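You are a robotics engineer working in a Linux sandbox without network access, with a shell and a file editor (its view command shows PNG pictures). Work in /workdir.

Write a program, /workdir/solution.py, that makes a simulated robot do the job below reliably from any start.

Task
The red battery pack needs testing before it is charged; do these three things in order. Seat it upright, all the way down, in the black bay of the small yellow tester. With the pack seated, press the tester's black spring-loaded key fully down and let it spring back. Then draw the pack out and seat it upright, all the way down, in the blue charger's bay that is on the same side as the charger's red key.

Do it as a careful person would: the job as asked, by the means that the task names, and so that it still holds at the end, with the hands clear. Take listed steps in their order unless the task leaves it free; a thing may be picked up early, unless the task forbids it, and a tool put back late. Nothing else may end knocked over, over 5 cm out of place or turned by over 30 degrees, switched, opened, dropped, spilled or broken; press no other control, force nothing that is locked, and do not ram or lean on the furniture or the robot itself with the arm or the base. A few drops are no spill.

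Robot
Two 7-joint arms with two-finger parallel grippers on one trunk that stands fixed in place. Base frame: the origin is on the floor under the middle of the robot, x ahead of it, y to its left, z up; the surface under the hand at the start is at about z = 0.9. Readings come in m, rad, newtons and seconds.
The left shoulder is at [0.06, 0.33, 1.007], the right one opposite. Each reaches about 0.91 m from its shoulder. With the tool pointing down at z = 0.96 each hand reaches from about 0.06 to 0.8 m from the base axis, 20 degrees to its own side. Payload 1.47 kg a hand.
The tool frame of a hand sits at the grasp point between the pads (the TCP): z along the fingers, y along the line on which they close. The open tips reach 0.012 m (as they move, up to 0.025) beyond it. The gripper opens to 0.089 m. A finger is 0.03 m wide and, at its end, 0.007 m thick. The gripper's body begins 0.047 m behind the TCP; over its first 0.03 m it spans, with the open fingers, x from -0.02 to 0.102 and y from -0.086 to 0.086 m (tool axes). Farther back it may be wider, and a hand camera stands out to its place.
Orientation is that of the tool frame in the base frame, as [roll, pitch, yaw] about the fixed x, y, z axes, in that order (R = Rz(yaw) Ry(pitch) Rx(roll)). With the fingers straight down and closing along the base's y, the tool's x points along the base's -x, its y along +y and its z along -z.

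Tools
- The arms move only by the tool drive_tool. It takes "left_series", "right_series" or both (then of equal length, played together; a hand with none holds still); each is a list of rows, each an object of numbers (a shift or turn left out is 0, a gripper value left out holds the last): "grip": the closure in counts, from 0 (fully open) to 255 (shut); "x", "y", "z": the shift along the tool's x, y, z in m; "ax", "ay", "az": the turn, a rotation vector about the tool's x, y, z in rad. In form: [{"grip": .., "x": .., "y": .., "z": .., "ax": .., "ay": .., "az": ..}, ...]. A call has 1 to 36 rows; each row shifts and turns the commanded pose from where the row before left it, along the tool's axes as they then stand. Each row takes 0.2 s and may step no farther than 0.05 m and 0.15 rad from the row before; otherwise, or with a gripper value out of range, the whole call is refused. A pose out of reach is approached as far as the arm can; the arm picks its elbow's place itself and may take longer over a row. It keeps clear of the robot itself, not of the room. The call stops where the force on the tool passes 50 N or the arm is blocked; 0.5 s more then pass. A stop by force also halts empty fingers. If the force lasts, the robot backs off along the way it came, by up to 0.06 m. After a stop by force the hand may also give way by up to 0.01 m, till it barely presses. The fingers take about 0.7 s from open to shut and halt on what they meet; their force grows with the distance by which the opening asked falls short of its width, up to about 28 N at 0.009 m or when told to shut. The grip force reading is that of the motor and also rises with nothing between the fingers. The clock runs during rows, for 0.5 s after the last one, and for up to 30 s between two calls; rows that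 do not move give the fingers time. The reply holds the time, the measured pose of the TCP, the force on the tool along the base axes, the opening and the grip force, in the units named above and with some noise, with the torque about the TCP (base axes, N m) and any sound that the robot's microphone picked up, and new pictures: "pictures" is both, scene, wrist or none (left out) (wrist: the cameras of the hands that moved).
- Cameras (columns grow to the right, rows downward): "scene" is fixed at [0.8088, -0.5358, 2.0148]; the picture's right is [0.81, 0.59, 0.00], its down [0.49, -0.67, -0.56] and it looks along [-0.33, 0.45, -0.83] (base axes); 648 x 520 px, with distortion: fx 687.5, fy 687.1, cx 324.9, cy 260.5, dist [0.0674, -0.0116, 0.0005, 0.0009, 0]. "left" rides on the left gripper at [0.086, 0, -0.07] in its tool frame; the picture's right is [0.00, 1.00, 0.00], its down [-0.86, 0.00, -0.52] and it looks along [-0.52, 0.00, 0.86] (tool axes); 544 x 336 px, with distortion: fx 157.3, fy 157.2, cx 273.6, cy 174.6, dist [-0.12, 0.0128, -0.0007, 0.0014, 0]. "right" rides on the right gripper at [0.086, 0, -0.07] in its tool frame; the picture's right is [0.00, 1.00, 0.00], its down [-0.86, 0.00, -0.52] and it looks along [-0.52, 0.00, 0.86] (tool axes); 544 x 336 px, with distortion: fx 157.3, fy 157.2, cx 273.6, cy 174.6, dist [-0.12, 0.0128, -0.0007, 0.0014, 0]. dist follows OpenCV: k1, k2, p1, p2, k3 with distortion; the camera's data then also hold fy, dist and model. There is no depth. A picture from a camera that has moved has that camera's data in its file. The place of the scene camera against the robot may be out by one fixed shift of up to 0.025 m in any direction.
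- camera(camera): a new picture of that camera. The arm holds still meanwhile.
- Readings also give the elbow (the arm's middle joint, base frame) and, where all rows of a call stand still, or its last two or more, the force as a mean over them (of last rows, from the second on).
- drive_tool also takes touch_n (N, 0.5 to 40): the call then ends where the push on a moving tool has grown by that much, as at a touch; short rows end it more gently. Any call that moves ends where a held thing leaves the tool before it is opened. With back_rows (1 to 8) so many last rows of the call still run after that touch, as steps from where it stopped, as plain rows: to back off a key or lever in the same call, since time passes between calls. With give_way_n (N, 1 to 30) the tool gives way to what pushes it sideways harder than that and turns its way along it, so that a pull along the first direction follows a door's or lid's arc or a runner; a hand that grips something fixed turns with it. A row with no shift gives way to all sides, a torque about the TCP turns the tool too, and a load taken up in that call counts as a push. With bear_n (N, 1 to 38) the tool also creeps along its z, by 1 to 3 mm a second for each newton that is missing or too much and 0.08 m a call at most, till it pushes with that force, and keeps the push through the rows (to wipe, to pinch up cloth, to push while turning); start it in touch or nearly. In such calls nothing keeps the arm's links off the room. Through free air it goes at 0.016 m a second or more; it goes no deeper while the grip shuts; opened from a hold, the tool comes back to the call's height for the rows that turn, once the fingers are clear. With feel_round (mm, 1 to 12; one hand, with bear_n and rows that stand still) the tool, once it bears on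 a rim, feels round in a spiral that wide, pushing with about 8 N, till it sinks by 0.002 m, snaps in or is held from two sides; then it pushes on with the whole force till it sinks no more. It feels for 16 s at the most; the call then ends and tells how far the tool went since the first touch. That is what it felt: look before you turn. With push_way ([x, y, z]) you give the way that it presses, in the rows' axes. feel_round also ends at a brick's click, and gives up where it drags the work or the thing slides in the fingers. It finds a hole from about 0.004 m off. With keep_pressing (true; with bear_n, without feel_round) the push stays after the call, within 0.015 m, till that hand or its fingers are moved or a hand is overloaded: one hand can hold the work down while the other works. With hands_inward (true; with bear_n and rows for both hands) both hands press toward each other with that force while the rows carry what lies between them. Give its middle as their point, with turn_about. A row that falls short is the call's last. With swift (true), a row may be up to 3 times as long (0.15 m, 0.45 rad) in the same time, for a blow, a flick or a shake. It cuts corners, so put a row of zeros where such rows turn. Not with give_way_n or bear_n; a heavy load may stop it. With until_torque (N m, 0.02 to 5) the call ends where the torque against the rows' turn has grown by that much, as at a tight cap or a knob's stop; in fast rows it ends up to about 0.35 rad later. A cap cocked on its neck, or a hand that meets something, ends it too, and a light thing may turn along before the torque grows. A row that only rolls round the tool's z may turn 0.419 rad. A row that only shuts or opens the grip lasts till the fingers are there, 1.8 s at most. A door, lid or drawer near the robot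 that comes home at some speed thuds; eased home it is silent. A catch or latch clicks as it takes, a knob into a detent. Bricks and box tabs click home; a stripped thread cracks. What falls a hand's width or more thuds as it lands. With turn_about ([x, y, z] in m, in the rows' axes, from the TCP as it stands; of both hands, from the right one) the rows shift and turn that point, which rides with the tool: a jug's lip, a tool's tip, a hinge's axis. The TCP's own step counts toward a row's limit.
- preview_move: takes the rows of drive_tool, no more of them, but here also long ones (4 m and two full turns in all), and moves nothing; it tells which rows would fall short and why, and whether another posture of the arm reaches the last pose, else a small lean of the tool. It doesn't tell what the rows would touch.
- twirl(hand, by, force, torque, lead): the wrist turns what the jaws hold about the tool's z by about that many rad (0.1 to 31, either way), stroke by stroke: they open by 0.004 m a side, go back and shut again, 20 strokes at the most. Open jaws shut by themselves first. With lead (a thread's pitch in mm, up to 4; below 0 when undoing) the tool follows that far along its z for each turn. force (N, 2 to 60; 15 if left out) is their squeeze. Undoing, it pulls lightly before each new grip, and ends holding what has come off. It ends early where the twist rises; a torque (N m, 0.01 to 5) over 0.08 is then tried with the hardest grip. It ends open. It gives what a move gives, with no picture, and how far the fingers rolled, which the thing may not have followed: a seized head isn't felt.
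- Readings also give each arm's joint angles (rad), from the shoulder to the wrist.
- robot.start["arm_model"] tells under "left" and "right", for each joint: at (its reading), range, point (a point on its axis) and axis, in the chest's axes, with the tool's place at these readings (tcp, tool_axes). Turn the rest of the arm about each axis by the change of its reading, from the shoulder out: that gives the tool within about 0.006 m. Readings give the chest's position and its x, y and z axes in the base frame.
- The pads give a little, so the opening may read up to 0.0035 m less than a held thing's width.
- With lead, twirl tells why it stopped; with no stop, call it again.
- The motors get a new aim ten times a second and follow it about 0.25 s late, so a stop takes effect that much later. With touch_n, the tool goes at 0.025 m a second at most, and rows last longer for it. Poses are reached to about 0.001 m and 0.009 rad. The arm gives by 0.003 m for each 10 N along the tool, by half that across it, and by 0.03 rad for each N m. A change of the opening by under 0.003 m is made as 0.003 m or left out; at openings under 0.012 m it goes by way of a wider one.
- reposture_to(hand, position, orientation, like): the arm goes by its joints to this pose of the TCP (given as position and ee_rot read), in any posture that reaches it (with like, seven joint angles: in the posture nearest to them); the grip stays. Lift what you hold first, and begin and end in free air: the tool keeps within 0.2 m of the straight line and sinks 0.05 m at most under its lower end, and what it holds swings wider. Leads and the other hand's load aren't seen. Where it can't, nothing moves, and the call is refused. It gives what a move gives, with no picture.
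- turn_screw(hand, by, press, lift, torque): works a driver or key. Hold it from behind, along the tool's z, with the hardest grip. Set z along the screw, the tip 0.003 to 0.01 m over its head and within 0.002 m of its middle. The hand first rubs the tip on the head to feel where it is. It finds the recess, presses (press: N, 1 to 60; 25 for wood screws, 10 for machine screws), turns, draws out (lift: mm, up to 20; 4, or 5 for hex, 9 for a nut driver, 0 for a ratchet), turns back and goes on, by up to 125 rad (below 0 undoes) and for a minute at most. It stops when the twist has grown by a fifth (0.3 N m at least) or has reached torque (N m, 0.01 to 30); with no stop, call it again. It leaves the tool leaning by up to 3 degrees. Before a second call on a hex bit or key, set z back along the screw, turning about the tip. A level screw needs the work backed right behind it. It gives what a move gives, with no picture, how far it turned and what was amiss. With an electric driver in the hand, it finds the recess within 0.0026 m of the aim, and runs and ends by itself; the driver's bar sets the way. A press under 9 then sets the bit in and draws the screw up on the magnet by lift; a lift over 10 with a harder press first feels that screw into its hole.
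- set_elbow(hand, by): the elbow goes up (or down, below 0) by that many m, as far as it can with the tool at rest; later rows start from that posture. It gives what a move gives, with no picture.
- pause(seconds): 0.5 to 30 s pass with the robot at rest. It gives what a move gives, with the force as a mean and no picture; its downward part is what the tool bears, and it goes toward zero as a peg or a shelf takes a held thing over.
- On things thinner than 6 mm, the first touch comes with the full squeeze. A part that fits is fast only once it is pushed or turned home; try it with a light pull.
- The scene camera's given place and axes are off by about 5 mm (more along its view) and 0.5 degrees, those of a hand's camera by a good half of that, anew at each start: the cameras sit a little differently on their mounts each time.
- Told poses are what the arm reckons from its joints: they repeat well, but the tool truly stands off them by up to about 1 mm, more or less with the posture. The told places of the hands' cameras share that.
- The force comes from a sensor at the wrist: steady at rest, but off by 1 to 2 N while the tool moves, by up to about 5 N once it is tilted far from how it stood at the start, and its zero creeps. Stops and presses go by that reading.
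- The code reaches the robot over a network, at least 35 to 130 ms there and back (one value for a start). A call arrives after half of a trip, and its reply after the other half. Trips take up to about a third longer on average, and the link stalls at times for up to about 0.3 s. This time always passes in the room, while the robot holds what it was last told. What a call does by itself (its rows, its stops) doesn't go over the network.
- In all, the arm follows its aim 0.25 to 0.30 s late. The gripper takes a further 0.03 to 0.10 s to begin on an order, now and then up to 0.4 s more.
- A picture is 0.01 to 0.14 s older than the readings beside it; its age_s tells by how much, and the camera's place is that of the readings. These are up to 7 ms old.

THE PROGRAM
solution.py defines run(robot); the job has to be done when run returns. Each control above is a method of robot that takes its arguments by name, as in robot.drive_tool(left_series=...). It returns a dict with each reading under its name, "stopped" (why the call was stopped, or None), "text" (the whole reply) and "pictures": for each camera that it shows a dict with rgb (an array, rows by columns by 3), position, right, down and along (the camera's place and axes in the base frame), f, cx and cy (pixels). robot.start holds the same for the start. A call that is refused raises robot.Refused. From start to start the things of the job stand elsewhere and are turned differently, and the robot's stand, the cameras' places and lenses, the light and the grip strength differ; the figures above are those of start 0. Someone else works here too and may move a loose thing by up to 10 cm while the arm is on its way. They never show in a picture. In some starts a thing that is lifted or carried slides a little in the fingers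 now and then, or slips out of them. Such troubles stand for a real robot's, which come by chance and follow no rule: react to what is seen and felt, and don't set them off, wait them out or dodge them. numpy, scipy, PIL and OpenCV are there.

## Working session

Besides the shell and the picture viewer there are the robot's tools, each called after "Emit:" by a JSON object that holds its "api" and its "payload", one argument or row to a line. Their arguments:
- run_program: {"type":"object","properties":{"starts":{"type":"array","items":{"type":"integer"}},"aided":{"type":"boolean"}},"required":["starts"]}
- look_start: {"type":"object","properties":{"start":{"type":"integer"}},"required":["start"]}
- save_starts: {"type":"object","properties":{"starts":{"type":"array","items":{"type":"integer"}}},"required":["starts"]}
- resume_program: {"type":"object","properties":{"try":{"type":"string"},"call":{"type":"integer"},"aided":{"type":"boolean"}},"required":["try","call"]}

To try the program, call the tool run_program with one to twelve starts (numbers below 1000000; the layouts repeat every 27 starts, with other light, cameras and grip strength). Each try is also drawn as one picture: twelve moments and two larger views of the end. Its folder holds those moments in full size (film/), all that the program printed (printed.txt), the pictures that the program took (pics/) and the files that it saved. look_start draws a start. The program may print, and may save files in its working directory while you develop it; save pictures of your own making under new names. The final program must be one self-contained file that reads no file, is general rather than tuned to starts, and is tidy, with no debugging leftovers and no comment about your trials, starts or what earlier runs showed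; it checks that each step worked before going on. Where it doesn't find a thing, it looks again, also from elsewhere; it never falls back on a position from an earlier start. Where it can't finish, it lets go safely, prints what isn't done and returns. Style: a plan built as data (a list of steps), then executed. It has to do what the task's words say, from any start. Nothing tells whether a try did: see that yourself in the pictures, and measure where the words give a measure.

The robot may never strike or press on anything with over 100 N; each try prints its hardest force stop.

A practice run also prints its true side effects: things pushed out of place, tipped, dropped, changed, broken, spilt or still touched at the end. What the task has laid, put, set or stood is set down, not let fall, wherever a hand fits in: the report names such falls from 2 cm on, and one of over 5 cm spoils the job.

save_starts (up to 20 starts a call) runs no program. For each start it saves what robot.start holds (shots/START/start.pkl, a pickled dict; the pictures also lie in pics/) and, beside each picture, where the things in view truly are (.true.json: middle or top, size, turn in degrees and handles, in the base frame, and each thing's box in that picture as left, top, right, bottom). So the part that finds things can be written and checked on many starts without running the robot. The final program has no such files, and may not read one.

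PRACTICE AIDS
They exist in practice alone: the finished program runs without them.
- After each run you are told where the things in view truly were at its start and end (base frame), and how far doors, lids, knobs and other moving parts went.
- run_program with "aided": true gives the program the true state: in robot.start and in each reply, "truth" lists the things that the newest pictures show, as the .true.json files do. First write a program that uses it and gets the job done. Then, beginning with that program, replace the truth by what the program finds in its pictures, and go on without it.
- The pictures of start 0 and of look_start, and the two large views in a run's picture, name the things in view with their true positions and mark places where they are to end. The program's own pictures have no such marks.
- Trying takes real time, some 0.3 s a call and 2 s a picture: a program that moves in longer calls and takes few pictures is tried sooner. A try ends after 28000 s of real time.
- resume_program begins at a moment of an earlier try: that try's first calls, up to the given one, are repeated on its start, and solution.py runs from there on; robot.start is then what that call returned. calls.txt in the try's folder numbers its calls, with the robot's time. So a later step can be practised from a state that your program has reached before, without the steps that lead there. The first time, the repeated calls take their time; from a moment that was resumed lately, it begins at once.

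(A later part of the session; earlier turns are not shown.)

Emit:
{"api": "run_program", "payload": {
  "starts": [190,192,194,196,198,201,203,206],
  "aided": true
}}

```text
start 190: the program ran to its end; ended at 204 s after 146 calls; force stops 0; side effects: none; picture: runs/018_start190/film.png
truly, at the start (base frame, m): battery pack middle [0.342, 0.191, 0.932], turned -130.0 degrees; tester bay top [0.579, 0.062, 0.937], turned -90.0 degrees; test key middle [0.547, 0.028, 0.935], slid to -0.0 (shut 0.0, open 0.002); charger right bay top [0.728, 0.029, 0.947], turned -90.0 degrees; battery pack middle [0.4, -0.17, 0.932], turned -90.0 degrees; knurled shaft cap middle [0.495, -0.135, 0.942], turned -90.0 degrees; knurled shaft cap middle [0.515, -0.075, 0.942], turned -90.0 degrees; brushless motor middle [0.495, -0.135, 0.922], turned -90.0 degrees; brushless motor middle [0.515, -0.075, 0.922], turned -90.0 degrees; insulating tape middle [0.475, 0.05, 0.909], turned -90.0 degrees; battery tester middle [0.565, 0.05, 0.929], turned -90.0 degrees; nut middle [0.605, -0.085, 0.907], turned -90.0 degrees; nut middle [0.605, -0.145, 0.907], turned -56.0 degrees; nut middle [0.617, -0.115, 0.907], turned -73.0 degrees; soldering iron cord middle [0.546, 0.211, 0.906]; nut middle [0.617, -0.175, 0.907], turned -39.0 degrees
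truly, at the end (base frame, m): battery pack middle [0.728, 0.029, 0.979], turned -90.0 degrees; tester bay top [0.579, 0.062, 0.937], turned -90.0 degrees; test key middle [0.547, 0.028, 0.935], slid to -0.0 (shut 0.0, open 0.002); charger right bay top [0.728, 0.029, 0.947], turned -90.0 degrees; soldering iron cord middle [0.546, 0.211, 0.906]; insulating tape middle [0.475, 0.05, 0.909], turned -90.0 degrees; battery tester middle [0.565, 0.05, 0.929], turned -90.0 degrees; knurled shaft cap middle [0.515, -0.075, 0.942], turned -90.0 degrees; brushless motor middle [0.515, -0.075, 0.922], turned -90.0 degrees; soldering iron middle [0.706, 0.285, 0.936], turned -90.0 degrees; circuit board middle [0.57, 0.365, 0.905], turned -96.0 degrees; soldering station middle [0.75, 0.18, 0.943], turned -90.0 degrees; battery charger middle [0.72, 0.055, 0.934], turned -90.0 degrees; nail brush middle [0.475, 0.42, 0.917], turned -86.0 degrees; knurled shaft cap middle [0.495, -0.135, 0.942], turned -90.0 degrees; foam wrist rest middle [0.494, -0.496, 0.913]
truly, parts that move: test key slides from 0 (shut) to 2 (open) mm: -0 at the start, -0 to 2 on the way, -0 at the end; temperature dial turns from 0 (shut) to 270 (open) degrees: 90 at the start, 90 to 90 on the way, 90 at the end; soldering station power key slides from 0 (shut) to 2 (open) mm: -0 at the start, -0 to -0 on the way, -0 at the end; charger power key slides from 0 (shut) to 2 (open) mm: -0 at the start, -0 to -0 on the way, -0 at the end; third motor phase lead third length turns from 0 (shut) to 100 (open) degrees: -0 at the start, -0 to -0 on the way, -0 at the end; first motor phase lead third length turns from 0 (shut) to 100 (open) degrees: -0 at the start, -0 to -0 on the way, -0 at the end; second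 motor phase lead third length turns from 0 (shut) to 100 (open) degrees: -0 at the start, -0 to -0 on the way, -0 at the end
practice drop take>rise>lift>move 2 0.57
Setback (seat the pack in the charger, on the side of its red key): the pack has slipped out
Done: the pack is tested and seated in the charger.

start 192: the program ran to its end; ended at 433 s after 298 calls; force stops 0; side effects: none; picture: runs/018_start192/film.png
truly, at the start (base frame, m): battery pack middle [0.431, 0.099, 0.932], turned -148.0 degrees; tester bay top [0.629, 0.062, 0.937], turned -90.0 degrees; test key middle [0.597, 0.028, 0.935], slid to -0.0 (shut 0.0, open 0.002); charger right bay top [0.778, 0.029, 0.947], turned -90.0 degrees; battery pack middle [0.45, -0.17, 0.932], turned -90.0 degrees; knurled shaft cap middle [0.545, -0.135, 0.942], turned -90.0 degrees; knurled shaft cap middle [0.565, -0.075, 0.942], turned -90.0 degrees; brushless motor middle [0.545, -0.135, 0.922], turned -90.0 degrees; insulating tape middle [0.525, 0.05, 0.909], turned -90.0 degrees; brushless motor middle [0.565, -0.075, 0.922], turned -90.0 degrees; soldering iron cord middle [0.596, 0.211, 0.906]; battery tester middle [0.615, 0.05, 0.929], turned -90.0 degrees; nail brush middle [0.525, 0.42, 0.917], turned -86.0 degrees; nut middle [0.655, -0.145, 0.907], turned -56.0 degrees; nut middle [0.655, -0.085, 0.907], turned -90.0 degrees; nut middle [0.667, -0.115, 0.907], turned -73.0 degrees
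truly, at the end (base frame, m): battery pack middle [0.779, 0.029, 0.979], turned -90.0 degrees; tester bay top [0.629, 0.062, 0.937], turned -90.0 degrees; test key middle [0.597, 0.028, 0.935], slid to -0.0 (shut 0.0, open 0.002); charger right bay top [0.778, 0.029, 0.947], turned -90.0 degrees; knurled shaft cap middle [0.545, -0.135, 0.942], turned -90.0 degrees; battery pack middle [0.45, -0.17, 0.932], turned -90.0 degrees; knurled shaft cap middle [0.565, -0.075, 0.942], turned -90.0 degrees; brushless motor middle [0.545, -0.135, 0.922], turned -90.0 degrees; brushless motor middle [0.565, -0.075, 0.922], turned -90.0 degrees; nut middle [0.655, -0.145, 0.907], turned -56.0 degrees; nut middle [0.655, -0.085, 0.907], turned -90.0 degrees; nut middle [0.667, -0.175, 0.907], turned -39.0 degrees; nut middle [0.667, -0.115, 0.907], turned -73.0 degrees; insulating tape middle [0.525, 0.05, 0.909], turned -90.0 degrees; battery tester middle [0.615, 0.05, 0.929], turned -90.0 degrees; hex key middle [0.72, -0.12, 0.905], turned -80.0 degrees
truly, parts that move: test key slides from 0 (shut) to 2 (open) mm: -0 at the start, -0 to 2 on the way, -0 at the end; soldering station power key slides from 0 (shut) to 2 (open) mm: -0 at the start, -0 to -0 on the way, -0 at the end; temperature dial turns from 0 (shut) to 270 (open) degrees: 90 at the start, 90 to 90 on the way, 90 at the end; charger power key slides from 0 (shut) to 2 (open) mm: -0 at the start, -0 to -0 on the way, -0 at the end; third motor phase lead third length turns from 0 (shut) to 100 (open) degrees: -0 at the start, -0 to -0 on the way, -0 at the end
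practice drop carry_to>fly 4 0.37
Setback (seat the pack in the charger, on the side of its red key): the pack has slipped out
Setback (seat the pack in the charger, on the side of its red key): the pack had to be set down anew
Setback (seat the pack in the charger, on the side of its red key): the pack had to be set down anew
Done: the pack is tested and seated in the charger.

start 194: the program ran to its end; ended at 309 s after 217 calls; force stops 0; side effects: none; picture: runs/018_start194/film.png
truly, at the start (base frame, m): battery pack middle [0.498, 0.058, 0.932], turned 144.0 degrees; tester bay top [0.679, 0.112, 0.937], turned -90.0 degrees; test key middle [0.647, 0.078, 0.935], slid to -0.0 (shut 0.0, open 0.002); charger right bay top [0.828, 0.079, 0.947], turned -90.0 degrees; battery pack middle [0.5, -0.12, 0.932], turned -90.0 degrees; knurled shaft cap middle [0.595, -0.085, 0.942], turned -90.0 degrees; brushless motor middle [0.595, -0.085, 0.922], turned -90.0 degrees; knurled shaft cap middle [0.615, -0.025, 0.942], turned -90.0 degrees; insulating tape middle [0.575, 0.1, 0.909], turned -90.0 degrees; brushless motor middle [0.615, -0.025, 0.922], turned -90.0 degrees; soldering iron cord middle [0.646, 0.261, 0.906]; battery tester middle [0.665, 0.1, 0.929], turned -90.0 degrees; nut middle [0.705, -0.095, 0.907], turned -56.0 degrees
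truly, at the end (base frame, m): battery pack middle [0.828, 0.079, 0.979], turned -90.0 degrees; tester bay top [0.679, 0.112, 0.937], turned -90.0 degrees; test key middle [0.647, 0.078, 0.935], slid to -0.0 (shut 0.0, open 0.002); charger right bay top [0.828, 0.079, 0.947], turned -90.0 degrees; insulating tape middle [0.575, 0.1, 0.909], turned -90.0 degrees; battery tester middle [0.665, 0.1, 0.929], turned -90.0 degrees; knurled shaft cap middle [0.615, -0.025, 0.942], turned -90.0 degrees; soldering iron cord middle [0.646, 0.261, 0.906]; brushless motor middle [0.615, -0.025, 0.922], turned -90.0 degrees; knurled shaft cap middle [0.595, -0.085, 0.942], turned -90.0 degrees; battery pack middle [0.5, -0.12, 0.932], turned -90.0 degrees; brushless motor middle [0.595, -0.085, 0.922], turned -90.0 degrees; nut middle [0.705, -0.035, 0.907], turned -90.0 degrees; temperature dial middle [0.779, 0.252, 0.929], turned to 90.0 degrees (shut 0.0, open 270.0); nut middle [0.717, -0.065, 0.907], turned -73.0 degrees; nail brush middle [0.575, 0.47, 0.917], turned -86.0 degrees
truly, parts that move: test key slides from 0 (shut) to 2 (open) mm: -0 at the start, -0 to 2 on the way, -0 at the end; temperature dial turns from 0 (shut) to 270 (open) degrees: 90 at the start, 90 to 90 on the way, 90 at the end; soldering station power key slides from 0 (shut) to 2 (open) mm: -0 at the start, -0 to -0 on the way, -0 at the end; charger power key slides from 0 (shut) to 2 (open) mm: -0 at the start, -0 to -0 on the way, -0 at the end; third motor phase lead third length turns from 0 (shut) to 100 (open) degrees: -0 at the start, -0 to -0 on the way, -0 at the end; first motor phase lead third length turns from 0 (shut) to 100 (open) degrees: -0 at the start, -0 to -0 on the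 way, -0 at the end; red jumper wire fourth length turns from 0 (shut) to 100 (open) degrees: 0 at the start, 0 to 0 on the way, 0 at the end
practice drop take>rise>lift>move 2 0.93
Setback (seat the pack in the charger, on the side of its red key): the pack has slipped out
Setback (seat the pack in the charger, on the side of its red key): the pack had to be set down anew
Done: the pack is tested and seated in the charger.

start 196: the program ran to its end; ended at 291 s after 203 calls; force stops 0; side effects: none; picture: runs/018_start196/film.png
truly, at the start (base frame, m): battery pack middle [0.278, -0.033, 0.932], turned 113.0 degrees; tester bay top [0.579, 0.112, 0.937], turned -90.0 degrees; test key middle [0.547, 0.078, 0.935], slid to -0.0 (shut 0.0, open 0.002); charger right bay top [0.728, 0.079, 0.947], turned -90.0 degrees; battery pack middle [0.4, -0.12, 0.932], turned -90.0 degrees; knurled shaft cap middle [0.495, -0.085, 0.942], turned -90.0 degrees; knurled shaft cap middle [0.515, -0.025, 0.942], turned -90.0 degrees; brushless motor middle [0.495, -0.085, 0.922], turned -90.0 degrees; insulating tape middle [0.475, 0.1, 0.909], turned -90.0 degrees; brushless motor middle [0.515, -0.025, 0.922], turned -90.0 degrees; soldering iron cord middle [0.546, 0.261, 0.906]; battery tester middle [0.565, 0.1, 0.929], turned -90.0 degrees; nut middle [0.605, -0.095, 0.907], turned -56.0 degrees; nut middle [0.617, -0.125, 0.907], turned -39.0 degrees; nail brush middle [0.475, 0.47, 0.917], turned -86.0 degrees; nut middle [0.605, -0.035, 0.907], turned -90.0 degrees
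truly, at the end (base frame, m): battery pack middle [0.728, 0.079, 0.979], turned -89.0 degrees; tester bay top [0.579, 0.112, 0.937], turned -90.0 degrees; test key middle [0.547, 0.078, 0.935], slid to -0.0 (shut 0.0, open 0.002); charger right bay top [0.728, 0.079, 0.947], turned -90.0 degrees; insulating tape middle [0.475, 0.1, 0.909], turned -90.0 degrees; battery tester middle [0.565, 0.1, 0.929], turned -90.0 degrees; soldering iron cord middle [0.546, 0.261, 0.906]; knurled shaft cap middle [0.515, -0.025, 0.942], turned -90.0 degrees; brushless motor middle [0.515, -0.025, 0.922], turned -90.0 degrees; charger power key middle [0.678, 0.071, 0.921], slid to -0.0 (shut 0.0, open 0.002); knurled shaft cap middle [0.495, -0.085, 0.942], turned -90.0 degrees; nut middle [0.605, -0.035, 0.907], turned -90.0 degrees; brushless motor middle [0.495, -0.085, 0.922], turned -90.0 degrees; battery charger middle [0.72, 0.105, 0.934], turned -90.0 degrees; foam wrist rest middle [0.494, -0.446, 0.913]; soldering station middle [0.75, 0.23, 0.943], turned -90.0 degrees
truly, parts that move: test key slides from 0 (shut) to 2 (open) mm: -0 at the start, -0 to 2 on the way, -0 at the end; charger power key slides from 0 (shut) to 2 (open) mm: -0 at the start, -0 to -0 on the way, -0 at the end; soldering station power key slides from 0 (shut) to 2 (open) mm: -0 at the start, -0 to -0 on the way, -0 at the end; temperature dial turns from 0 (shut) to 270 (open) degrees: 90 at the start, 90 to 90 on the way, 90 at the end; battery lead third length turns from 0 (shut) to 100 (open) degrees: -0 at the start, -0 to -0 on the way, -0 at the end; third motor phase lead third length turns from 0 (shut) to 100 (open) degrees: -0 at the start, -0 to -0 on the way, -0 at the end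; first motor phase lead third length turns from 0 (shut) to 100 (open) degrees: -0 at the start, -0 to -0 on the way, -0 at the end; second motor phase lead third length turns from 0 (shut) to 100 (open) degrees: -0 at the start, -0 to -0 on the way, -0 at the end
practice drop take>rise>lift>move 1 0.83
Setback (seat the pack in the tester): the pack has slipped out
Setback (seat the pack in the tester): stopped in row 6 (left hand): the held thing left the tool; the commanded pose is now the measured one
Done: the pack is tested and seated in the charger.

start 198: the program ran to its end; ended at 430 s after 307 calls; force stops 0; side effects: none; picture: runs/018_start198/film.png
truly, at the start (base frame, m): battery pack middle [0.419, -0.138, 0.932], turned -89.0 degrees; tester bay top [0.679, 0.112, 0.937], turned -90.0 degrees; test key middle [0.647, 0.078, 0.935], slid to -0.0 (shut 0.0, open 0.002); charger right bay top [0.828, 0.079, 0.947], turned -90.0 degrees; battery pack middle [0.5, -0.12, 0.932], turned -90.0 degrees; insulating tape middle [0.575, 0.1, 0.909], turned -90.0 degrees; knurled shaft cap middle [0.595, -0.085, 0.942], turned -90.0 degrees; knurled shaft cap middle [0.615, -0.025, 0.942], turned -90.0 degrees; brushless motor middle [0.595, -0.085, 0.922], turned -90.0 degrees; battery tester middle [0.665, 0.1, 0.929], turned -90.0 degrees; brushless motor middle [0.615, -0.025, 0.922], turned -90.0 degrees
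truly, at the end (base frame, m): battery pack middle [0.828, 0.08, 0.979], turned -89.0 degrees; tester bay top [0.679, 0.112, 0.937], turned -90.0 degrees; test key middle [0.647, 0.078, 0.935], slid to -0.0 (shut 0.0, open 0.002); charger right bay top [0.828, 0.079, 0.947], turned -90.0 degrees; insulating tape middle [0.575, 0.1, 0.909], turned -90.0 degrees; battery tester middle [0.665, 0.1, 0.929], turned -90.0 degrees; knurled shaft cap middle [0.615, -0.025, 0.942], turned -90.0 degrees; soldering iron cord middle [0.646, 0.261, 0.906]; brushless motor middle [0.615, -0.025, 0.922], turned -90.0 degrees; knurled shaft cap middle [0.595, -0.085, 0.942], turned -90.0 degrees; battery pack middle [0.5, -0.12, 0.932], turned -90.0 degrees; brushless motor middle [0.595, -0.085, 0.922], turned -90.0 degrees; nut middle [0.705, -0.035, 0.907], turned -90.0 degrees; temperature dial middle [0.779, 0.252, 0.929], turned to 90.0 degrees (shut 0.0, open 270.0); nut middle [0.717, -0.065, 0.907], turned -73.0 degrees; nail brush middle [0.575, 0.47, 0.917], turned -86.0 degrees
truly, parts that move: test key slides from 0 (shut) to 2 (open) mm: -0 at the start, -0 to 2 on the way, -0 at the end; temperature dial turns from 0 (shut) to 270 (open) degrees: 90 at the start, 90 to 90 on the way, 90 at the end; red jumper wire fourth length turns from 0 (shut) to 100 (open) degrees: 0 at the start, 0 to 0 on the way, 0 at the end; charger power key slides from 0 (shut) to 2 (open) mm: -0 at the start, -0 to -0 on the way, -0 at the end; soldering station power key slides from 0 (shut) to 2 (open) mm: -0 at the start, -0 to -0 on the way, -0 at the end; third motor phase lead third length turns from 0 (shut) to 100 (open) degrees: -0 at the start, -0 to -0 on the way, -0 at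 the end; first motor phase lead third length turns from 0 (shut) to 100 (open) degrees: -0 at the start, -0 to -0 on the way, -0 at the end
practice drop carry_to>fly 4 0.64
Setback (seat the pack in the charger, on the side of its red key): the pack has slipped out
Setback (seat the pack in the charger, on the side of its red key): the pack had to be set down anew
Setback (seat the pack in the charger, on the side of its red key): the pack had to be set down anew
Done: the pack is tested and seated in the charger.

start 201: the program ran to its end; ended at 2782 s after 8737 calls; force stops 0; side effects: none; picture: runs/018_start201/film.png
truly, at the start (base frame, m): battery pack middle [0.368, 0.036, 0.932], turned -180.0 degrees; tester bay top [0.629, 0.062, 0.937], turned -90.0 degrees; test key middle [0.597, 0.028, 0.935], slid to -0.0 (shut 0.0, open 0.002); charger right bay top [0.778, 0.029, 0.947], turned -90.0 degrees; battery pack middle [0.45, -0.17, 0.932], turned -90.0 degrees; knurled shaft cap middle [0.545, -0.135, 0.942], turned -90.0 degrees; knurled shaft cap middle [0.565, -0.075, 0.942], turned -90.0 degrees; brushless motor middle [0.545, -0.135, 0.922], turned -90.0 degrees; brushless motor middle [0.565, -0.075, 0.922], turned -90.0 degrees; insulating tape middle [0.525, 0.05, 0.909], turned -90.0 degrees; battery tester middle [0.615, 0.05, 0.929], turned -90.0 degrees; nut middle [0.655, -0.085, 0.907], turned -90.0 degrees; nut middle [0.655, -0.145, 0.907], turned -56.0 degrees; nut middle [0.667, -0.115, 0.907], turned -73.0 degrees; nut middle [0.667, -0.175, 0.907], turned -39.0 degrees; soldering iron cord middle [0.596, 0.211, 0.906]
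truly, at the end (base frame, m): battery pack middle [0.907, -0.007, 0.917], turned 166.0 degrees; tester bay top [0.629, 0.062, 0.937], turned -90.0 degrees; test key middle [0.597, 0.028, 0.935], slid to -0.0 (shut 0.0, open 0.002); charger right bay top [0.778, 0.029, 0.947], turned -90.0 degrees; insulating tape middle [0.525, 0.05, 0.909], turned -90.0 degrees; soldering iron cord middle [0.596, 0.211, 0.906]; battery tester middle [0.615, 0.05, 0.929], turned -90.0 degrees; knurled shaft cap middle [0.565, -0.075, 0.942], turned -90.0 degrees; brushless motor middle [0.565, -0.075, 0.922], turned -90.0 degrees; temperature dial middle [0.729, 0.202, 0.929], turned to 90.0 degrees (shut 0.0, open 270.0); circuit board middle [0.62, 0.365, 0.905], turned -96.0 degrees; nail brush middle [0.525, 0.42, 0.917], turned -86.0 degrees; knurled shaft cap middle [0.545, -0.135, 0.942], turned -90.0 degrees; soldering iron middle [0.756, 0.285, 0.936], turned -90.0 degrees; brushless motor middle [0.545, -0.135, 0.922], turned -90.0 degrees; battery charger middle [0.77, 0.055, 0.934], turned -90.0 degrees
truly, parts that move: test key slides from 0 (shut) to 2 (open) mm: -0 at the start, -0 to 2 on the way, -0 at the end; soldering station power key slides from 0 (shut) to 2 (open) mm: -0 at the start, -0 to -0 on the way, -0 at the end; temperature dial turns from 0 (shut) to 270 (open) degrees: 90 at the start, 90 to 90 on the way, 90 at the end; charger power key slides from 0 (shut) to 2 (open) mm: -0 at the start, -0 to -0 on the way, -0 at the end; third motor phase lead third length turns from 0 (shut) to 100 (open) degrees: -0 at the start, -0 to -0 on the way, -0 at the end; front sensor cable third length turns from 0 (shut) to 100 (open) degrees: -0 at the start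, -0 to -0 on the way, -0 at the end; black jumper wire fourth length turns from 0 (shut) to 100 (open) degrees: 0 at the start, 0 to 0 on the way, 0 at the end; battery lead third length turns from 0 (shut) to 100 (open) degrees: -0 at the start, -0 to -0 on the way, -0 at the end
get at the pack
Setback (seat the pack in the charger, on the side of its red key): the hands can't get at the pack
Setback (seat the pack in the charger, on the side of its red key): the hands can't get at the pack
Setback (seat the pack in the charger, on the side of its red key): the hands can't get at the pack
Setback (seat the pack in the charger, on the side of its red key): the hands can't get at the pack
Setback (seat the pack in the charger, on the side of its red key): the hands can't get at the pack
Setback (seat the pack in the charger, on the side of its red key): the hands can't get at the pack
Setback (seat the pack in the charger, on the side of its red key): the hands can't get at the pack
Setback (seat the pack in the charger, on the side of its red key): the hands can't get at the pack
Setback (seat the pack in the charger, on the side of its red key): the hands can't get at the pack
Setback (seat the pack in the charger, on the side of its red key): the hands can't get at the pack
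Setback (seat the pack in the charger, on the side of its red key): the hands can't get at the pack
Setback (seat the pack in the charger, on the side of its red key): the hands can't get at the pack
Setback (seat the pack in the charger, on the side of its red key): the hands can't get at the pack
Setback (seat the pack in the charger, on the side of its red key): the hands can't get at the pack
Setback (seat the pack in the charger, on the side of its red key): the hands can't get at the pack
Setback (seat the pack in the charger, on the side of its red key): the hands can't get at the pack
Setback (seat the pack in the charger, on the side of its red key): the hands can't get at the pack
Setback (seat the pack in the charger, on the side of its red key): the hands can't get at the pack
Setback (seat the pack in the charger, on the side of its red key): the hands can't get at the pack
Setback (seat the pack in the charger, on the side of its red key): the hands can't get at the pack
Setback (seat the pack in the charger, on the side of its red key): the hands can't get at the pack
Setback (seat the pack in the charger, on the side of its red key): the hands can't get at the pack
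Setback (seat the pack in the charger, on the side of its red key): the hands can't get at the pack
Setback (seat the pack in the charger, on the side of its red key): the hands can't get at the pack
Not done: seat the pack in the charger, on the side of its red key; clear the hands

start 203: the program ran to its end; ended at 515 s after 390 calls; force stops 0; side effects: none; picture: runs/018_start203/film.png
truly, at the start (base frame, m): battery pack middle [0.23, -0.132, 0.932], turned -152.0 degrees; tester bay top [0.629, 0.012, 0.937], turned -90.0 degrees; test key middle [0.597, -0.022, 0.935], slid to -0.0 (shut 0.0, open 0.002); charger right bay top [0.778, -0.021, 0.947], turned -90.0 degrees; battery pack middle [0.45, -0.22, 0.932], turned -90.0 degrees; knurled shaft cap middle [0.545, -0.185, 0.942], turned -90.0 degrees; brushless motor middle [0.545, -0.185, 0.922], turned -90.0 degrees; knurled shaft cap middle [0.565, -0.125, 0.942], turned -90.0 degrees; insulating tape middle [0.525, 0.0, 0.909], turned -90.0 degrees; brushless motor middle [0.565, -0.125, 0.922], turned -90.0 degrees; soldering iron cord middle [0.596, 0.161, 0.906]; battery tester middle [0.615, 0.0, 0.929], turned -90.0 degrees; nail brush middle [0.525, 0.37, 0.917], turned -86.0 degrees; nut middle [0.655, -0.195, 0.907], turned -56.0 degrees; nut middle [0.655, -0.135, 0.907], turned -90.0 degrees; nut middle [0.667, -0.225, 0.907], turned -39.0 degrees
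truly, at the end (base frame, m): battery pack middle [0.779, -0.021, 0.979], turned -90.0 degrees; tester bay top [0.629, 0.012, 0.937], turned -90.0 degrees; test key middle [0.597, -0.022, 0.935], slid to -0.0 (shut 0.0, open 0.002); charger right bay top [0.778, -0.021, 0.947], turned -90.0 degrees; knurled shaft cap middle [0.545, -0.185, 0.942], turned -90.0 degrees; knurled shaft cap middle [0.565, -0.125, 0.942], turned -90.0 degrees; battery pack middle [0.45, -0.22, 0.932], turned -90.0 degrees; brushless motor middle [0.545, -0.185, 0.922], turned -90.0 degrees; brushless motor middle [0.565, -0.125, 0.922], turned -90.0 degrees; insulating tape middle [0.525, 0.0, 0.909], turned -90.0 degrees; nut middle [0.655, -0.135, 0.907], turned -90.0 degrees; nut middle [0.655, -0.195, 0.907], turned -56.0 degrees; nut middle [0.667, -0.165, 0.907], turned -73.0 degrees; battery tester middle [0.615, 0.0, 0.929], turned -90.0 degrees; nut middle [0.667, -0.225, 0.907], turned -39.0 degrees; hex key middle [0.72, -0.17, 0.905], turned -80.0 degrees
truly, parts that move: test key slides from 0 (shut) to 2 (open) mm: -0 at the start, -0 to 2 on the way, -0 at the end; soldering station power key slides from 0 (shut) to 2 (open) mm: -0 at the start, -0 to -0 on the way, -0 at the end; temperature dial turns from 0 (shut) to 270 (open) degrees: 90 at the start, 90 to 90 on the way, 90 at the end; charger power key slides from 0 (shut) to 2 (open) mm: -0 at the start, -0 to -0 on the way, -0 at the end
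Setback (find the pack, the tester and the charger): the pack is not to be seen
Setback (find the pack, the tester and the charger): the pack is not to be seen
Setback (find the pack, the tester and the charger): the pack is not to be seen
practice drop carry_to>fly 3 0.55
Setback (seat the pack in the charger, on the side of its red key): the pack has slipped out
Setback (seat the pack in the charger, on the side of its red key): the pack had to be set down anew
Done: the pack is tested and seated in the charger.

start 206: the program ran to its end; ended at 436 s after 292 calls; force stops 0; side effects: none; picture: runs/018_start206/film.png
truly, at the start (base frame, m): battery pack middle [0.379, -0.266, 0.932], turned 165.0 degrees; tester bay top [0.579, 0.062, 0.937], turned -90.0 degrees; test key middle [0.547, 0.028, 0.935], slid to -0.0 (shut 0.0, open 0.002); charger right bay top [0.728, 0.029, 0.947], turned -90.0 degrees; insulating tape middle [0.475, 0.05, 0.909], turned -90.0 degrees; battery pack middle [0.4, -0.17, 0.932], turned -90.0 degrees; battery tester middle [0.565, 0.05, 0.929], turned -90.0 degrees; knurled shaft cap middle [0.495, -0.135, 0.942], turned -90.0 degrees; soldering iron cord middle [0.546, 0.211, 0.906]; knurled shaft cap middle [0.515, -0.075, 0.942], turned -90.0 degrees; brushless motor middle [0.495, -0.135, 0.922], turned -90.0 degrees; brushless motor middle [0.515, -0.075, 0.922], turned -90.0 degrees; temperature dial middle [0.679, 0.202, 0.929], turned to 90.0 degrees (shut 0.0, open 270.0); nail brush middle [0.475, 0.42, 0.917], turned -86.0 degrees; nut middle [0.605, -0.085, 0.907], turned -90.0 degrees; nut middle [0.605, -0.145, 0.907], turned -56.0 degrees
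truly, at the end (base frame, m): battery pack middle [0.729, 0.028, 0.979], turned -89.0 degrees; tester bay top [0.579, 0.062, 0.937], turned -90.0 degrees; test key middle [0.547, 0.028, 0.935], slid to -0.0 (shut 0.0, open 0.002); charger right bay top [0.728, 0.029, 0.947], turned -90.0 degrees; soldering iron cord middle [0.546, 0.211, 0.906]; insulating tape middle [0.475, 0.05, 0.909], turned -90.0 degrees; battery tester middle [0.565, 0.05, 0.929], turned -90.0 degrees; knurled shaft cap middle [0.515, -0.075, 0.942], turned -90.0 degrees; brushless motor middle [0.515, -0.075, 0.922], turned -90.0 degrees; soldering iron middle [0.706, 0.285, 0.936], turned -90.0 degrees; circuit board middle [0.57, 0.365, 0.905], turned -96.0 degrees; soldering station middle [0.75, 0.18, 0.943], turned -90.0 degrees; battery charger middle [0.72, 0.055, 0.934], turned -90.0 degrees; nail brush middle [0.475, 0.42, 0.917], turned -86.0 degrees; knurled shaft cap middle [0.495, -0.135, 0.942], turned -90.0 degrees; foam wrist rest middle [0.494, -0.496, 0.913]
truly, parts that move: test key slides from 0 (shut) to 2 (open) mm: -0 at the start, -0 to 2 on the way, -0 at the end; temperature dial turns from 0 (shut) to 270 (open) degrees: 90 at the start, 90 to 90 on the way, 90 at the end; red jumper wire fourth length turns from 0 (shut) to 100 (open) degrees: 0 at the start, 0 to 0 on the way, 0 at the end; red jumper wire third length turns from 0 (shut) to 100 (open) degrees: -0.1 at the start, -0.2 to -0.1 on the way, -0.2 at the end; black jumper wire fourth length turns from 0 (shut) to 100 (open) degrees: 0 at the start, 0 to 0 on the way, -0 at the end; third motor phase lead third length turns from 0 (shut) to 100 (open) degrees: -0 at the start, -0 to -0 on the way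, -0 at the end; first motor phase lead third length turns from 0 (shut) to 100 (open) degrees: -0 at the start, -0 to -0 on the way, -0 at the end; second motor phase lead third length turns from 0 (shut) to 100 (open) degrees: -0 at the start, -0 to -0 on the way, -0 at the end
practice drop take>rise>lift>move 1 0.74
Setback (seat the pack in the tester): the pack has slipped out
Setback (seat the pack in the tester): stopped in row 7 (right hand): the held thing left the tool; the commanded pose is now the measured one
Setback (seat the pack in the tester): stopped in row 7 (right hand): the held thing left the tool; the commanded pose is now the measured one
Setback (seat the pack in the tester): the pack had to be set down anew
Done: the pack is tested and seated in the charger.
```

```bash
cd /workdir; ls; ls runs | tail -30; wc -l src/*.py; cat build.sh
```

```text
build.sh
dev
pics
runs
shots
solution.py
src
src_bak_1724
start0
013_start22
013_start4
013_start6
013_start7
013_start8
013_start9
014_start100
014_start101
014_start103
014_start24
014_start25
014_start26
015_start103
015_start104
015_start105
015_start106
015_start107
015_start108
016_start103
016_start2
016_start5
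017_start103
018_start190
018_start192
018_start194
018_start196
018_start198
018_start201
018_start203
018_start206
   15 src/00_head.py
  122 src/10_geometry.py
   50 src/20_things.py
  199 src/30_pictures.py
  108 src/40_search.py
  147 src/50_arms.py
   83 src/60_grasps.py
  117 src/70_eyes.py
  398 src/80_worker.py
   36 src/90_plan.py
 1275 total
#!/bin/bash
# build.sh [dev [hookfile]] : concatenates src into solution.py
cd /workdir
python3 - "$@" <<'P'
import glob,sys
parts=[open(f).read().strip('\n') for f in sorted(glob.glob('src/*.py'))]
s=parts[0]+'\n\n'+'\n\n\n'.join(parts[1:])+'\n'
if len(sys.argv)>2: s+=open(sys.argv[2]).read()
if len(sys.argv)>1: s+=open('dev/tail.py').read()
compile(s,'solution.py','exec'); open('solution.py','w').write(s); print(len(s.splitlines()),'lines')
P
```

```bash
cd /workdir; cat src/00_head.py src/10_geometry.py src/20_things.py src/30_pictures.py
```

```text
"""Test the red battery pack in the yellow tester, then seat it in the blue charger.

The things are found by fitting simple solid models to the cameras' pictures, and the hand cameras
are trued up on their own finger pads. PLAN, at the end, lists the steps. Each step looks before it
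acts and checks its result; after a setback the pack is made safe and the step begins anew.
"""

import contextlib
import functools
import itertools
from collections import namedtuple

import cv2
import numpy as np
from scipy.spatial.transform import Rotation
# ---------------------------------------------------------------- geometry

MM = 0.001
DEG = np.pi / 180
UP = np.array([0.0, 0.0, 1.0])


def unit(vector):
    return vector / np.maximum(np.linalg.norm(vector, axis=-1, keepdims=True), 1e-12)


def turn(rotvec):
    return Rotation.from_rotvec(np.array(rotvec, float)).as_matrix()


def frame(position=(0, 0, 0), axes=None):
    """A pose as a 4 x 4 matrix."""
    pose = np.eye(4)
    pose[:3, 3] = position
    if axes is not None:
        pose[:3, :3] = axes
    return pose


def inverse(pose):
    return frame(-pose[:3, :3].T @ pose[:3, 3], pose[:3, :3].T)


def apply(pose, points):
    return np.asarray(points) @ pose[:3, :3].T + pose[:3, 3]


def shifted(pose, shift):
    return frame(pose[:3, 3] + shift, pose[:3, :3])


def raised(pose, height):
    return shifted(pose, height * UP)


def at_least(pose, level):
    """The pose, raised to that level if it lies under it."""
    return raised(pose, max(0.0, level - pose[2, 3]))


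def nudged(pose, step):
    """The pose after a shift and a turn (six numbers) in its own axes."""
    return pose @ frame(step[:3], turn(step[3:]))


def step_between(first, second):
    change = inverse(first) @ second
    return np.r_[change[:3, 3], Rotation.from_matrix(change[:3, :3]).as_rotvec()]


def distance(first, second):
    return float(np.linalg.norm(first[:3, 3] - second[:3, 3]))


def angle(first, second):
    return float(np.linalg.norm(step_between(first, second)[3:]))


def standing(position, heading):
    return frame(position, turn(heading * UP))


def heading_of(pose):
    return float(np.arctan2(-pose[0, 1], pose[1, 1]))


def wrapped(radians):
    return (radians + np.pi) % (2 * np.pi) - np.pi


def lean_of(pose):
    return float(np.arccos(np.clip(pose[2, 2], -1, 1)))


def tool_axes(heading, tilt):
    """Fingers tilted from straight down toward the heading, with the camera on the upper side."""
    return turn(heading * UP) @ turn([0, -tilt, 0]) @ np.diag([1.0, -1.0, -1.0])


QUARTER_TURNS = [frame(axes=np.rint(axes)) for axes in Rotation.create_group("O").as_matrix()]


class Block:
    """A box with rounded upright edges and rounded ends (foot, top); its measures are given in mm."""

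    def __init__(self, centre, size, colour=None, corner=0.0, ends=(0.0, 0.0)):
        self.centre = np.array(centre, float) * MM
        self.half = np.array(size, float) * MM / 2
        self.colour = colour
        around = np.linspace(0, np.pi / 2, 5 if corner else 1)
        x, y, z = np.array(size, float) / 2
        quarter = [(x - corner + (corner - end * (1 - np.cos(b))) * np.cos(a),
                    y - corner + (corner - end * (1 - np.cos(b))) * np.sin(a),
                    way * (z - end * (1 - np.sin(b))))
                   for way, end in zip((-1, 1), ends) for a in around
                   for b in np.linspace(0, np.pi / 2, 3 if end else 1)]
        mirrors = np.array([(1, 1, 1), (-1, 1, 1), (1, -1, 1), (-1, -1, 1)])
        self.vertices = self.centre + (mirrors[:, None] * np.array(quarter)).reshape(-1, 3) * MM

    def gap(self, points):
        """How far the points lie outside (below zero: inside)."""
        over = np.abs(points - self.centre) - self.half
        return np.linalg.norm(np.maximum(over, 0), axis=-1) + np.minimum(over.max(axis=-1), 0)

    def hides(self, eye, points, margin):
        """Whether the block, grown by the margin, stands between the eye and each point."""
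        way = points - eye
        way = np.where(np.abs(way) < 1e-9, 1e-9, way)
        low = (self.centre - self.half - margin - eye) / way
        high = (self.centre + self.half + margin - eye) / way
        enter, leave = np.minimum(low, high).max(axis=-1), np.maximum(low, high).min(axis=-1)
        return (enter < leave) & (enter < 1) & (leave > 0)

    def points(self, spacing, inset=0.0):
        """A lattice that fills the block up to the inset."""
        ticks = [np.linspace(-h, h, int(np.ceil(2 * h / spacing)) + 1) for h in np.maximum(self.half - inset, 0)]
        return self.centre + np.stack(np.meshgrid(*ticks), axis=-1).reshape(-1, 3)
# ---------------------------------------------------------------- the things and the hand
# A shape is a list of blocks. The devices have their origin on the bench under their middle, x from
# their front to their back and z up. The pack has its origin at its middle, the face with its lamp
# toward -x and so its plus pole toward +y, like the bays.

BENCH_Z = 0.9
BAY_DEPTH = 21 * MM
FREE = (100, 100, 100, 60, 60, 60)
RESTING = (100, 100, 0.7, 0.1, 0.1, 100)
ASKEW = (5, 5, 5, 3, 3, 3)
PACK = Block((0, 0, 0), (19, 32.8, 64), "red", 1.5, (1, 1))
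TESTER_BAY = Block((14, 12, 45.5), (29, 44.4, 25), "dark", 3.7, (0, 3.2))
TESTER_KEY = Block((-18, -22, 35), (12.4, 12.4, 4), "dark", 6.2, (0, 1))
CHARGER_BAYS = [Block((8, y, 55.5), (29, 44.4, 25), "dark", 3.7, (0, 3.2)) for y in (-26, 26)]
SHAPES = {
    "pack": [PACK],
    "tester": [Block((0, 0, 33), (70.2, 75.7, 0), "yellow"), Block((0, 0, 16.5), (70, 76, 33)), TESTER_BAY, TESTER_KEY],
    "charger": [Block((0, 0, 43), (79.5, 107.3, 0), "blue"), Block((0, 0, 21.5), (80, 108, 43)), *CHARGER_BAYS,
                *(Block((-42, y, 21), (8, 14, 14)) for y in (-34, 34))],   # room for its key, on either side
}

OPEN_PADS = [Block((0.3, side * 48.3, -8.3), (29.8, 8, 37.4), "dark", 1, (0, 1)) for side in (-1, 1)]
PAD_BACKS = [Block((0, side * 57, -18), (31, 20, 42)) for side in (-1, 1)]


def hand_blocks(opening):
    """The hand in its tool frame, with the fingers this far apart."""
    half = opening / MM / 2
    back = 13 * max(0.0, (half - 12) / 32.5) ** 2
    knuckle = 52 + 0.77 * half
    blocks = [Block((0, 0, -63), (50, 104, 34)), Block((0, 0, -170), (78, 104, 180)),
              Block((-44, 0, -100), (26, 36, 42)), Block((91, 0, -82), (46, 42, 46))]
    for side in (-1, 1):
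        blocks += [Block((0, side * (half + 3.3), 5 - back), (31, 6.6, 40)),
                   Block((0, side * (half + 9.8), -1 - back), (17, 6.6, 36)),
                   Block((0, side * (half * 0.85 + 13), -32 - back / 2), (27, 24, 34 - back)),
                   Block((0, side * (half + 20 + knuckle) / 2, -50 - back), (13, knuckle - half - 20, 42 + back))]
    return blocks


class Thing:
    """A shape or a camera. Its pose is in the base frame, or in the tool frame of the hand that it rides with,
    and may differ from the first guess by about `spread` (mm and degrees, in its own axes)."""

    def __init__(self, blocks, guess, spread=FREE, hand=None):
        self.blocks, self.spread, self.hand = blocks, spread, hand
        self.guess = self.pose = guess

    def lowest(self):
        return min(apply(self.pose, block.vertices)[:, 2].min() for block in self.blocks)
# ---------------------------------------------------------------- pictures

BENCH_HUE = np.array([0.37, -0.50])


def ramp(value, zero, one):
    return np.clip((value - zero) / (one - zero), 0, 1)


def colour_maps(rgb):
    """How much each pixel looks like each colour (0 to 255), with the bench's brown as the reference."""
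    soft = cv2.GaussianBlur(rgb.astype(np.float32), (0, 0), 0.6) + 8
    hue = np.log(soft[..., [0, 2]] / soft[..., 1:2])
    cast, level = np.zeros(2), 100.0
    for reach in (0.2, 0.08):
        brown = (np.linalg.norm(hue - BENCH_HUE - cast, axis=-1) < reach) & (soft[..., 1] > 45)
        if brown.mean() > 0.03:
            cast, level = np.median(hue[brown], axis=0) - BENCH_HUE, np.median(soft[brown][:, 1])
    red, blue = np.moveaxis(hue - cast, -1, 0)
    light = soft.max(axis=-1) / level
    maps = {
        "red": ramp(red, 0.45, 0.65) * ramp(red + blue, 0.0, 0.25) * ramp(red + blue, 1.1, 0.8),
        "yellow": ramp(red + blue, -0.2, -0.4) * ramp(red, 0.0, 0.12),
        "blue": ramp(blue - red, 0.0, 0.16) * ramp(red, -0.55, -0.35),
        "dark": ramp(light, 1.2, 0.8) * ramp(blue - red, 0.25, 0.05) * ramp(blue - red, -0.7, -0.45),
        "bench": ramp(np.abs(red + blue + 0.13), 0.2, 0.1) * ramp(blue - red, -0.55, -0.7) * ramp(light, 0.4, 0.6),
        "mat": ramp(red, -0.55, -0.7),
    }
    maps = {name: np.rint(255 * image).astype(np.uint8) for name, image in maps.items()}
    maps["red"] = cv2.morphologyEx(maps["red"], cv2.MORPH_CLOSE, np.ones((7, 7)))   # print counts as red
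    return maps


def sample(image, pixels):
    """The image's values at these (column, row) places; zero outside it."""
    flat = np.nan_to_num(pixels.reshape(-1, 2), nan=-9.0).clip(-9, 9999).astype(np.float32)
    values = [cv2.remap(image, part[None, :, 0], part[None, :, 1], cv2.INTER_LINEAR)[0]
              for part in np.array_split(flat, len(flat) // 30000 + 1)]
    return np.concatenate(values).reshape(pixels.shape[:-1] + image.shape[2:]).astype(np.float32)


def camera_of(picture, hand=None, tool=None):
    """The camera that took the picture, as a thing whose true place is still to be fitted."""
    axes = np.column_stack([picture["right"], picture["down"], picture["along"]])
    told = frame(picture["position"], Rotation.from_matrix(axes).as_matrix())
    if hand:
        return Thing([], inverse(tool) @ told, (3, 3, 5, 0.25, 0.25, 0.25), hand)
    return Thing([], told, (15, 15, 15, 0.5, 0.5, 0.5))


class View:
    """One picture, with its camera and with the hands as they stood."""

    def __init__(self, picture, camera, tools, openings):
        self.camera, self.tools = camera, tools
        self.rgb = np.ascontiguousarray(picture["rgb"], np.uint8)
        self.maps = colour_maps(self.rgb)
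        self.focal = np.array([picture["f"], picture.get("fy", picture["f"])])
        self.middle = np.array([picture["cx"], picture["cy"]])
        self.lens = np.array(picture.get("dist", np.zeros(5)), float)
        self.hands = [Thing(hand_blocks(openings[side]), frame(), hand=side) for side in tools]

    @property
    def pose(self):
        return self.place(self.camera)

    def place(self, thing):
        return self.tools[thing.hand] @ thing.pose if thing.hand else thing.pose

    def pixels(self, local):
        """Where points given in the camera's axes show; NaN far outside the lens's field."""
        depth = np.maximum(local[..., 2], 1e-4)
        x, y = local[..., 0] / depth, local[..., 1] / depth
        r2 = x * x + y * y
        k1, k2, p1, p2, k3 = self.lens
        scale = np.where(r2 < 5, 1 + r2 * (k1 + r2 * (k2 + r2 * k3)), np.nan)
        bent = np.stack([x * scale + 2 * p1 * x * y + p2 * (r2 + 2 * x * x),
                         y * scale + p1 * (r2 + 2 * y * y) + 2 * p2 * x * y], axis=-1)
        return bent * self.focal + self.middle

    def project(self, points):
        return self.pixels(apply(inverse(self.pose), points))

    def share(self, colour, points):
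        """How much of this colour shows where each point lies, from 0 to 1."""
        return sample(self.maps[colour], self.project(points)) / 255

    def shows(self, points, covers, border=4):
        """Whether each point is in the picture and clear of the covering things."""
        pixels = np.nan_to_num(self.project(points), nan=-9.0)
        seen = ((pixels > border) & (pixels < np.array(self.rgb.shape[1::-1]) - 1 - border)).all(axis=-1)
        for cover in covers:
            back = inverse(self.place(cover))
            eye, local = apply(back, self.pose[:3, 3]), apply(back, points)
            for block in cover.blocks:
                if block.gap(eye) > 12 * MM:
                    seen &= ~block.hides(eye, local, 1.5 * MM)
        return seen

    def outline(self, block, pose):
        """Points round a block's silhouette: in the thing's frame, as pixels, and their outward normals."""
        to_camera = inverse(self.pose) @ pose
        local = apply(to_camera, block.vertices)
        if local[:, 2].min() < 0.02:
            return np.zeros((0, 3)), np.zeros((0, 2)), np.zeros((0, 2))
        flat = local[:, :2] / local[:, 2:] * self.focal
        ring = cv2.convexHull(flat.astype(np.float32), returnPoints=False)[:, 0]
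        ring = np.r_[ring, ring[0]]
        run = np.r_[0, np.cumsum(np.linalg.norm(np.diff(flat[ring], axis=0), axis=1))]
        at = np.linspace(0, run[-1], int(np.clip(run[-1] / 2, 12, 160)), endpoint=False)
        points, ahead = (np.column_stack([np.interp(s, run, column) for column in block.vertices[ring].T])
                         for s in (at, at + 0.05))
        pixels = self.pixels(apply(to_camera, points))
        along = unit(self.pixels(apply(to_camera, ahead)) - pixels)
        return points, pixels, np.column_stack([along[:, 1], -along[:, 0]])

    def crossings(self, colour, pixels, normals, reach):
        """How far along each normal the colour ends, to a fraction of a pixel, and whether it clearly does."""
        def profile(image, offsets):
            return sample(image, pixels[:, None] + offsets[..., None] * normals[:, None])

        ticks = np.arange(-reach - 2.5, reach + 2.6, 0.5)
        share = cv2.blur(profile(self.maps[colour], ticks[None]), (5, 1)) / 255
        colours = cv2.blur(profile(self.rgb, ticks[None]), (5, 1))
        jump = np.linalg.norm(colours[:, 2:-8] - colours[:, 8:-2], axis=2)
        score = jump * share[:, 2:-8] * (1 - 0.9 * share[:, 8:-2])
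        best = (score * (1 - 0.3 * np.abs(ticks[5:-5]) / reach)).argmax(axis=1)
        offsets, sharp = ticks[5:-5][best], score[np.arange(len(best)), best] > 12
        window = np.arange(-2.25, 2.3, 0.5)
        for _ in range(2):
            colours = profile(self.rgb, offsets[:, None] + window)
            outer = colours[:, -2:].mean(axis=1)
            contrast = colours[:, :2].mean(axis=1) - outer
            strength = (contrast ** 2).sum(axis=1) + 1e-6
            inside = ((colours - outer[:, None]) * contrast[:, None]).sum(axis=2) / strength[:, None]
            offsets = offsets + np.clip(inside.clip(-0.2, 1.2).sum(axis=1) * 0.5 - 2.5, -1, 1)
        return offsets, sharp & (strength > 20 ** 2)


class Sighting:
    """The edges of one thing as found in one view."""

    def __init__(self, view, thing, covers):
        self.view, self.thing, self.covers = view, thing, covers
        self.expected = 0
        self.points, self.pixels, self.normals = np.zeros((0, 3)), np.zeros((0, 2)), np.zeros((0, 2))

    def trace(self, reach):
        """Look for each edge within `reach` pixels of where the thing's pose puts it."""
        view, thing = self.view, self.thing
        pose, found, self.expected = view.place(thing), [np.zeros((0, 7))], 0
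        for block in (b for b in thing.blocks if b.colour):
            points, pixels, normals = view.outline(block, pose)
            rest = [b for b in thing.blocks if b is not block and b.colour and b.half[2] > 0]
            covers = [Thing(rest, thing.pose, hand=thing.hand), *self.covers]
            keep = view.shows(apply(pose, points), covers, reach + 4)
            if keep.any():
                self.expected += keep.sum()
                points, pixels, normals = points[keep], pixels[keep], normals[keep]
                offsets, sharp = view.crossings(block.colour, pixels, normals, reach)
                found.append(np.column_stack([points, pixels + offsets[:, None] * normals, normals])[sharp])
        self.points, self.pixels, self.normals = np.split(np.vstack(found), [3, 5], axis=1)

    def misses(self):
        """By how many pixels the thing overlaps each edge, and how a nudge of thing or camera changes that."""
        to_camera = inverse(self.view.pose) @ self.view.place(self.thing)
        local = apply(to_camera, self.points)
        misses = [np.nan_to_num(((self.view.pixels(local + shift) - self.pixels) * self.normals).sum(axis=1), nan=50)
                  for shift in np.vstack([np.zeros(3), 1e-5 * np.eye(3)])]
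        slope = (np.column_stack(misses[1:]) - misses[0][:, None]) / 1e-5
        own = slope @ to_camera[:3, :3]
        return misses[0], {self.thing: np.hstack([own, np.cross(self.points, own)]),
                           self.view.camera: -np.hstack([slope, np.cross(local, slope)])}


def agreement(sightings):
    """The share of the expected edges that lie where the poses put them; little in view counts against it."""
    hits = sum(ramp(np.abs(sighting.misses()[0]), 1.8, 0.7).sum() for sighting in sightings)
    return hits / max(sum(sighting.expected for sighting in sightings), 30)


def fit(sightings, free, reaches=(8, 6, 4, 2.5, 2)):
    """Move the free things till the outlines lie on the edges in the pictures; returns their agreement."""
    stiffness = np.concatenate([thing.spread * np.repeat([MM, DEG], 3) for thing in free]) ** -2.0
    for reach in reaches:
        for sighting in sightings:
            sighting.trace(reach)
        for softness in (reach / 2, reach / 3, reach / 4):
            matrix = np.diag(stiffness)
            pull = stiffness * np.concatenate([step_between(thing.guess, thing.pose) for thing in free])
            for sighting in sightings:
                misses, slopes = sighting.misses()
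                slope = np.hstack([slopes.get(thing, np.zeros((len(misses), 6))) for thing in free])
                weighted = slope.T / (1 + (misses / softness) ** 2) / max(1.0, softness) ** 2
                matrix += weighted @ slope
                pull += weighted @ misses
            for thing, step in zip(free, np.linalg.solve(matrix, -pull).reshape(-1, 6)):
                thing.pose = nudged(thing.pose, step)
    return agreement(sightings)
```

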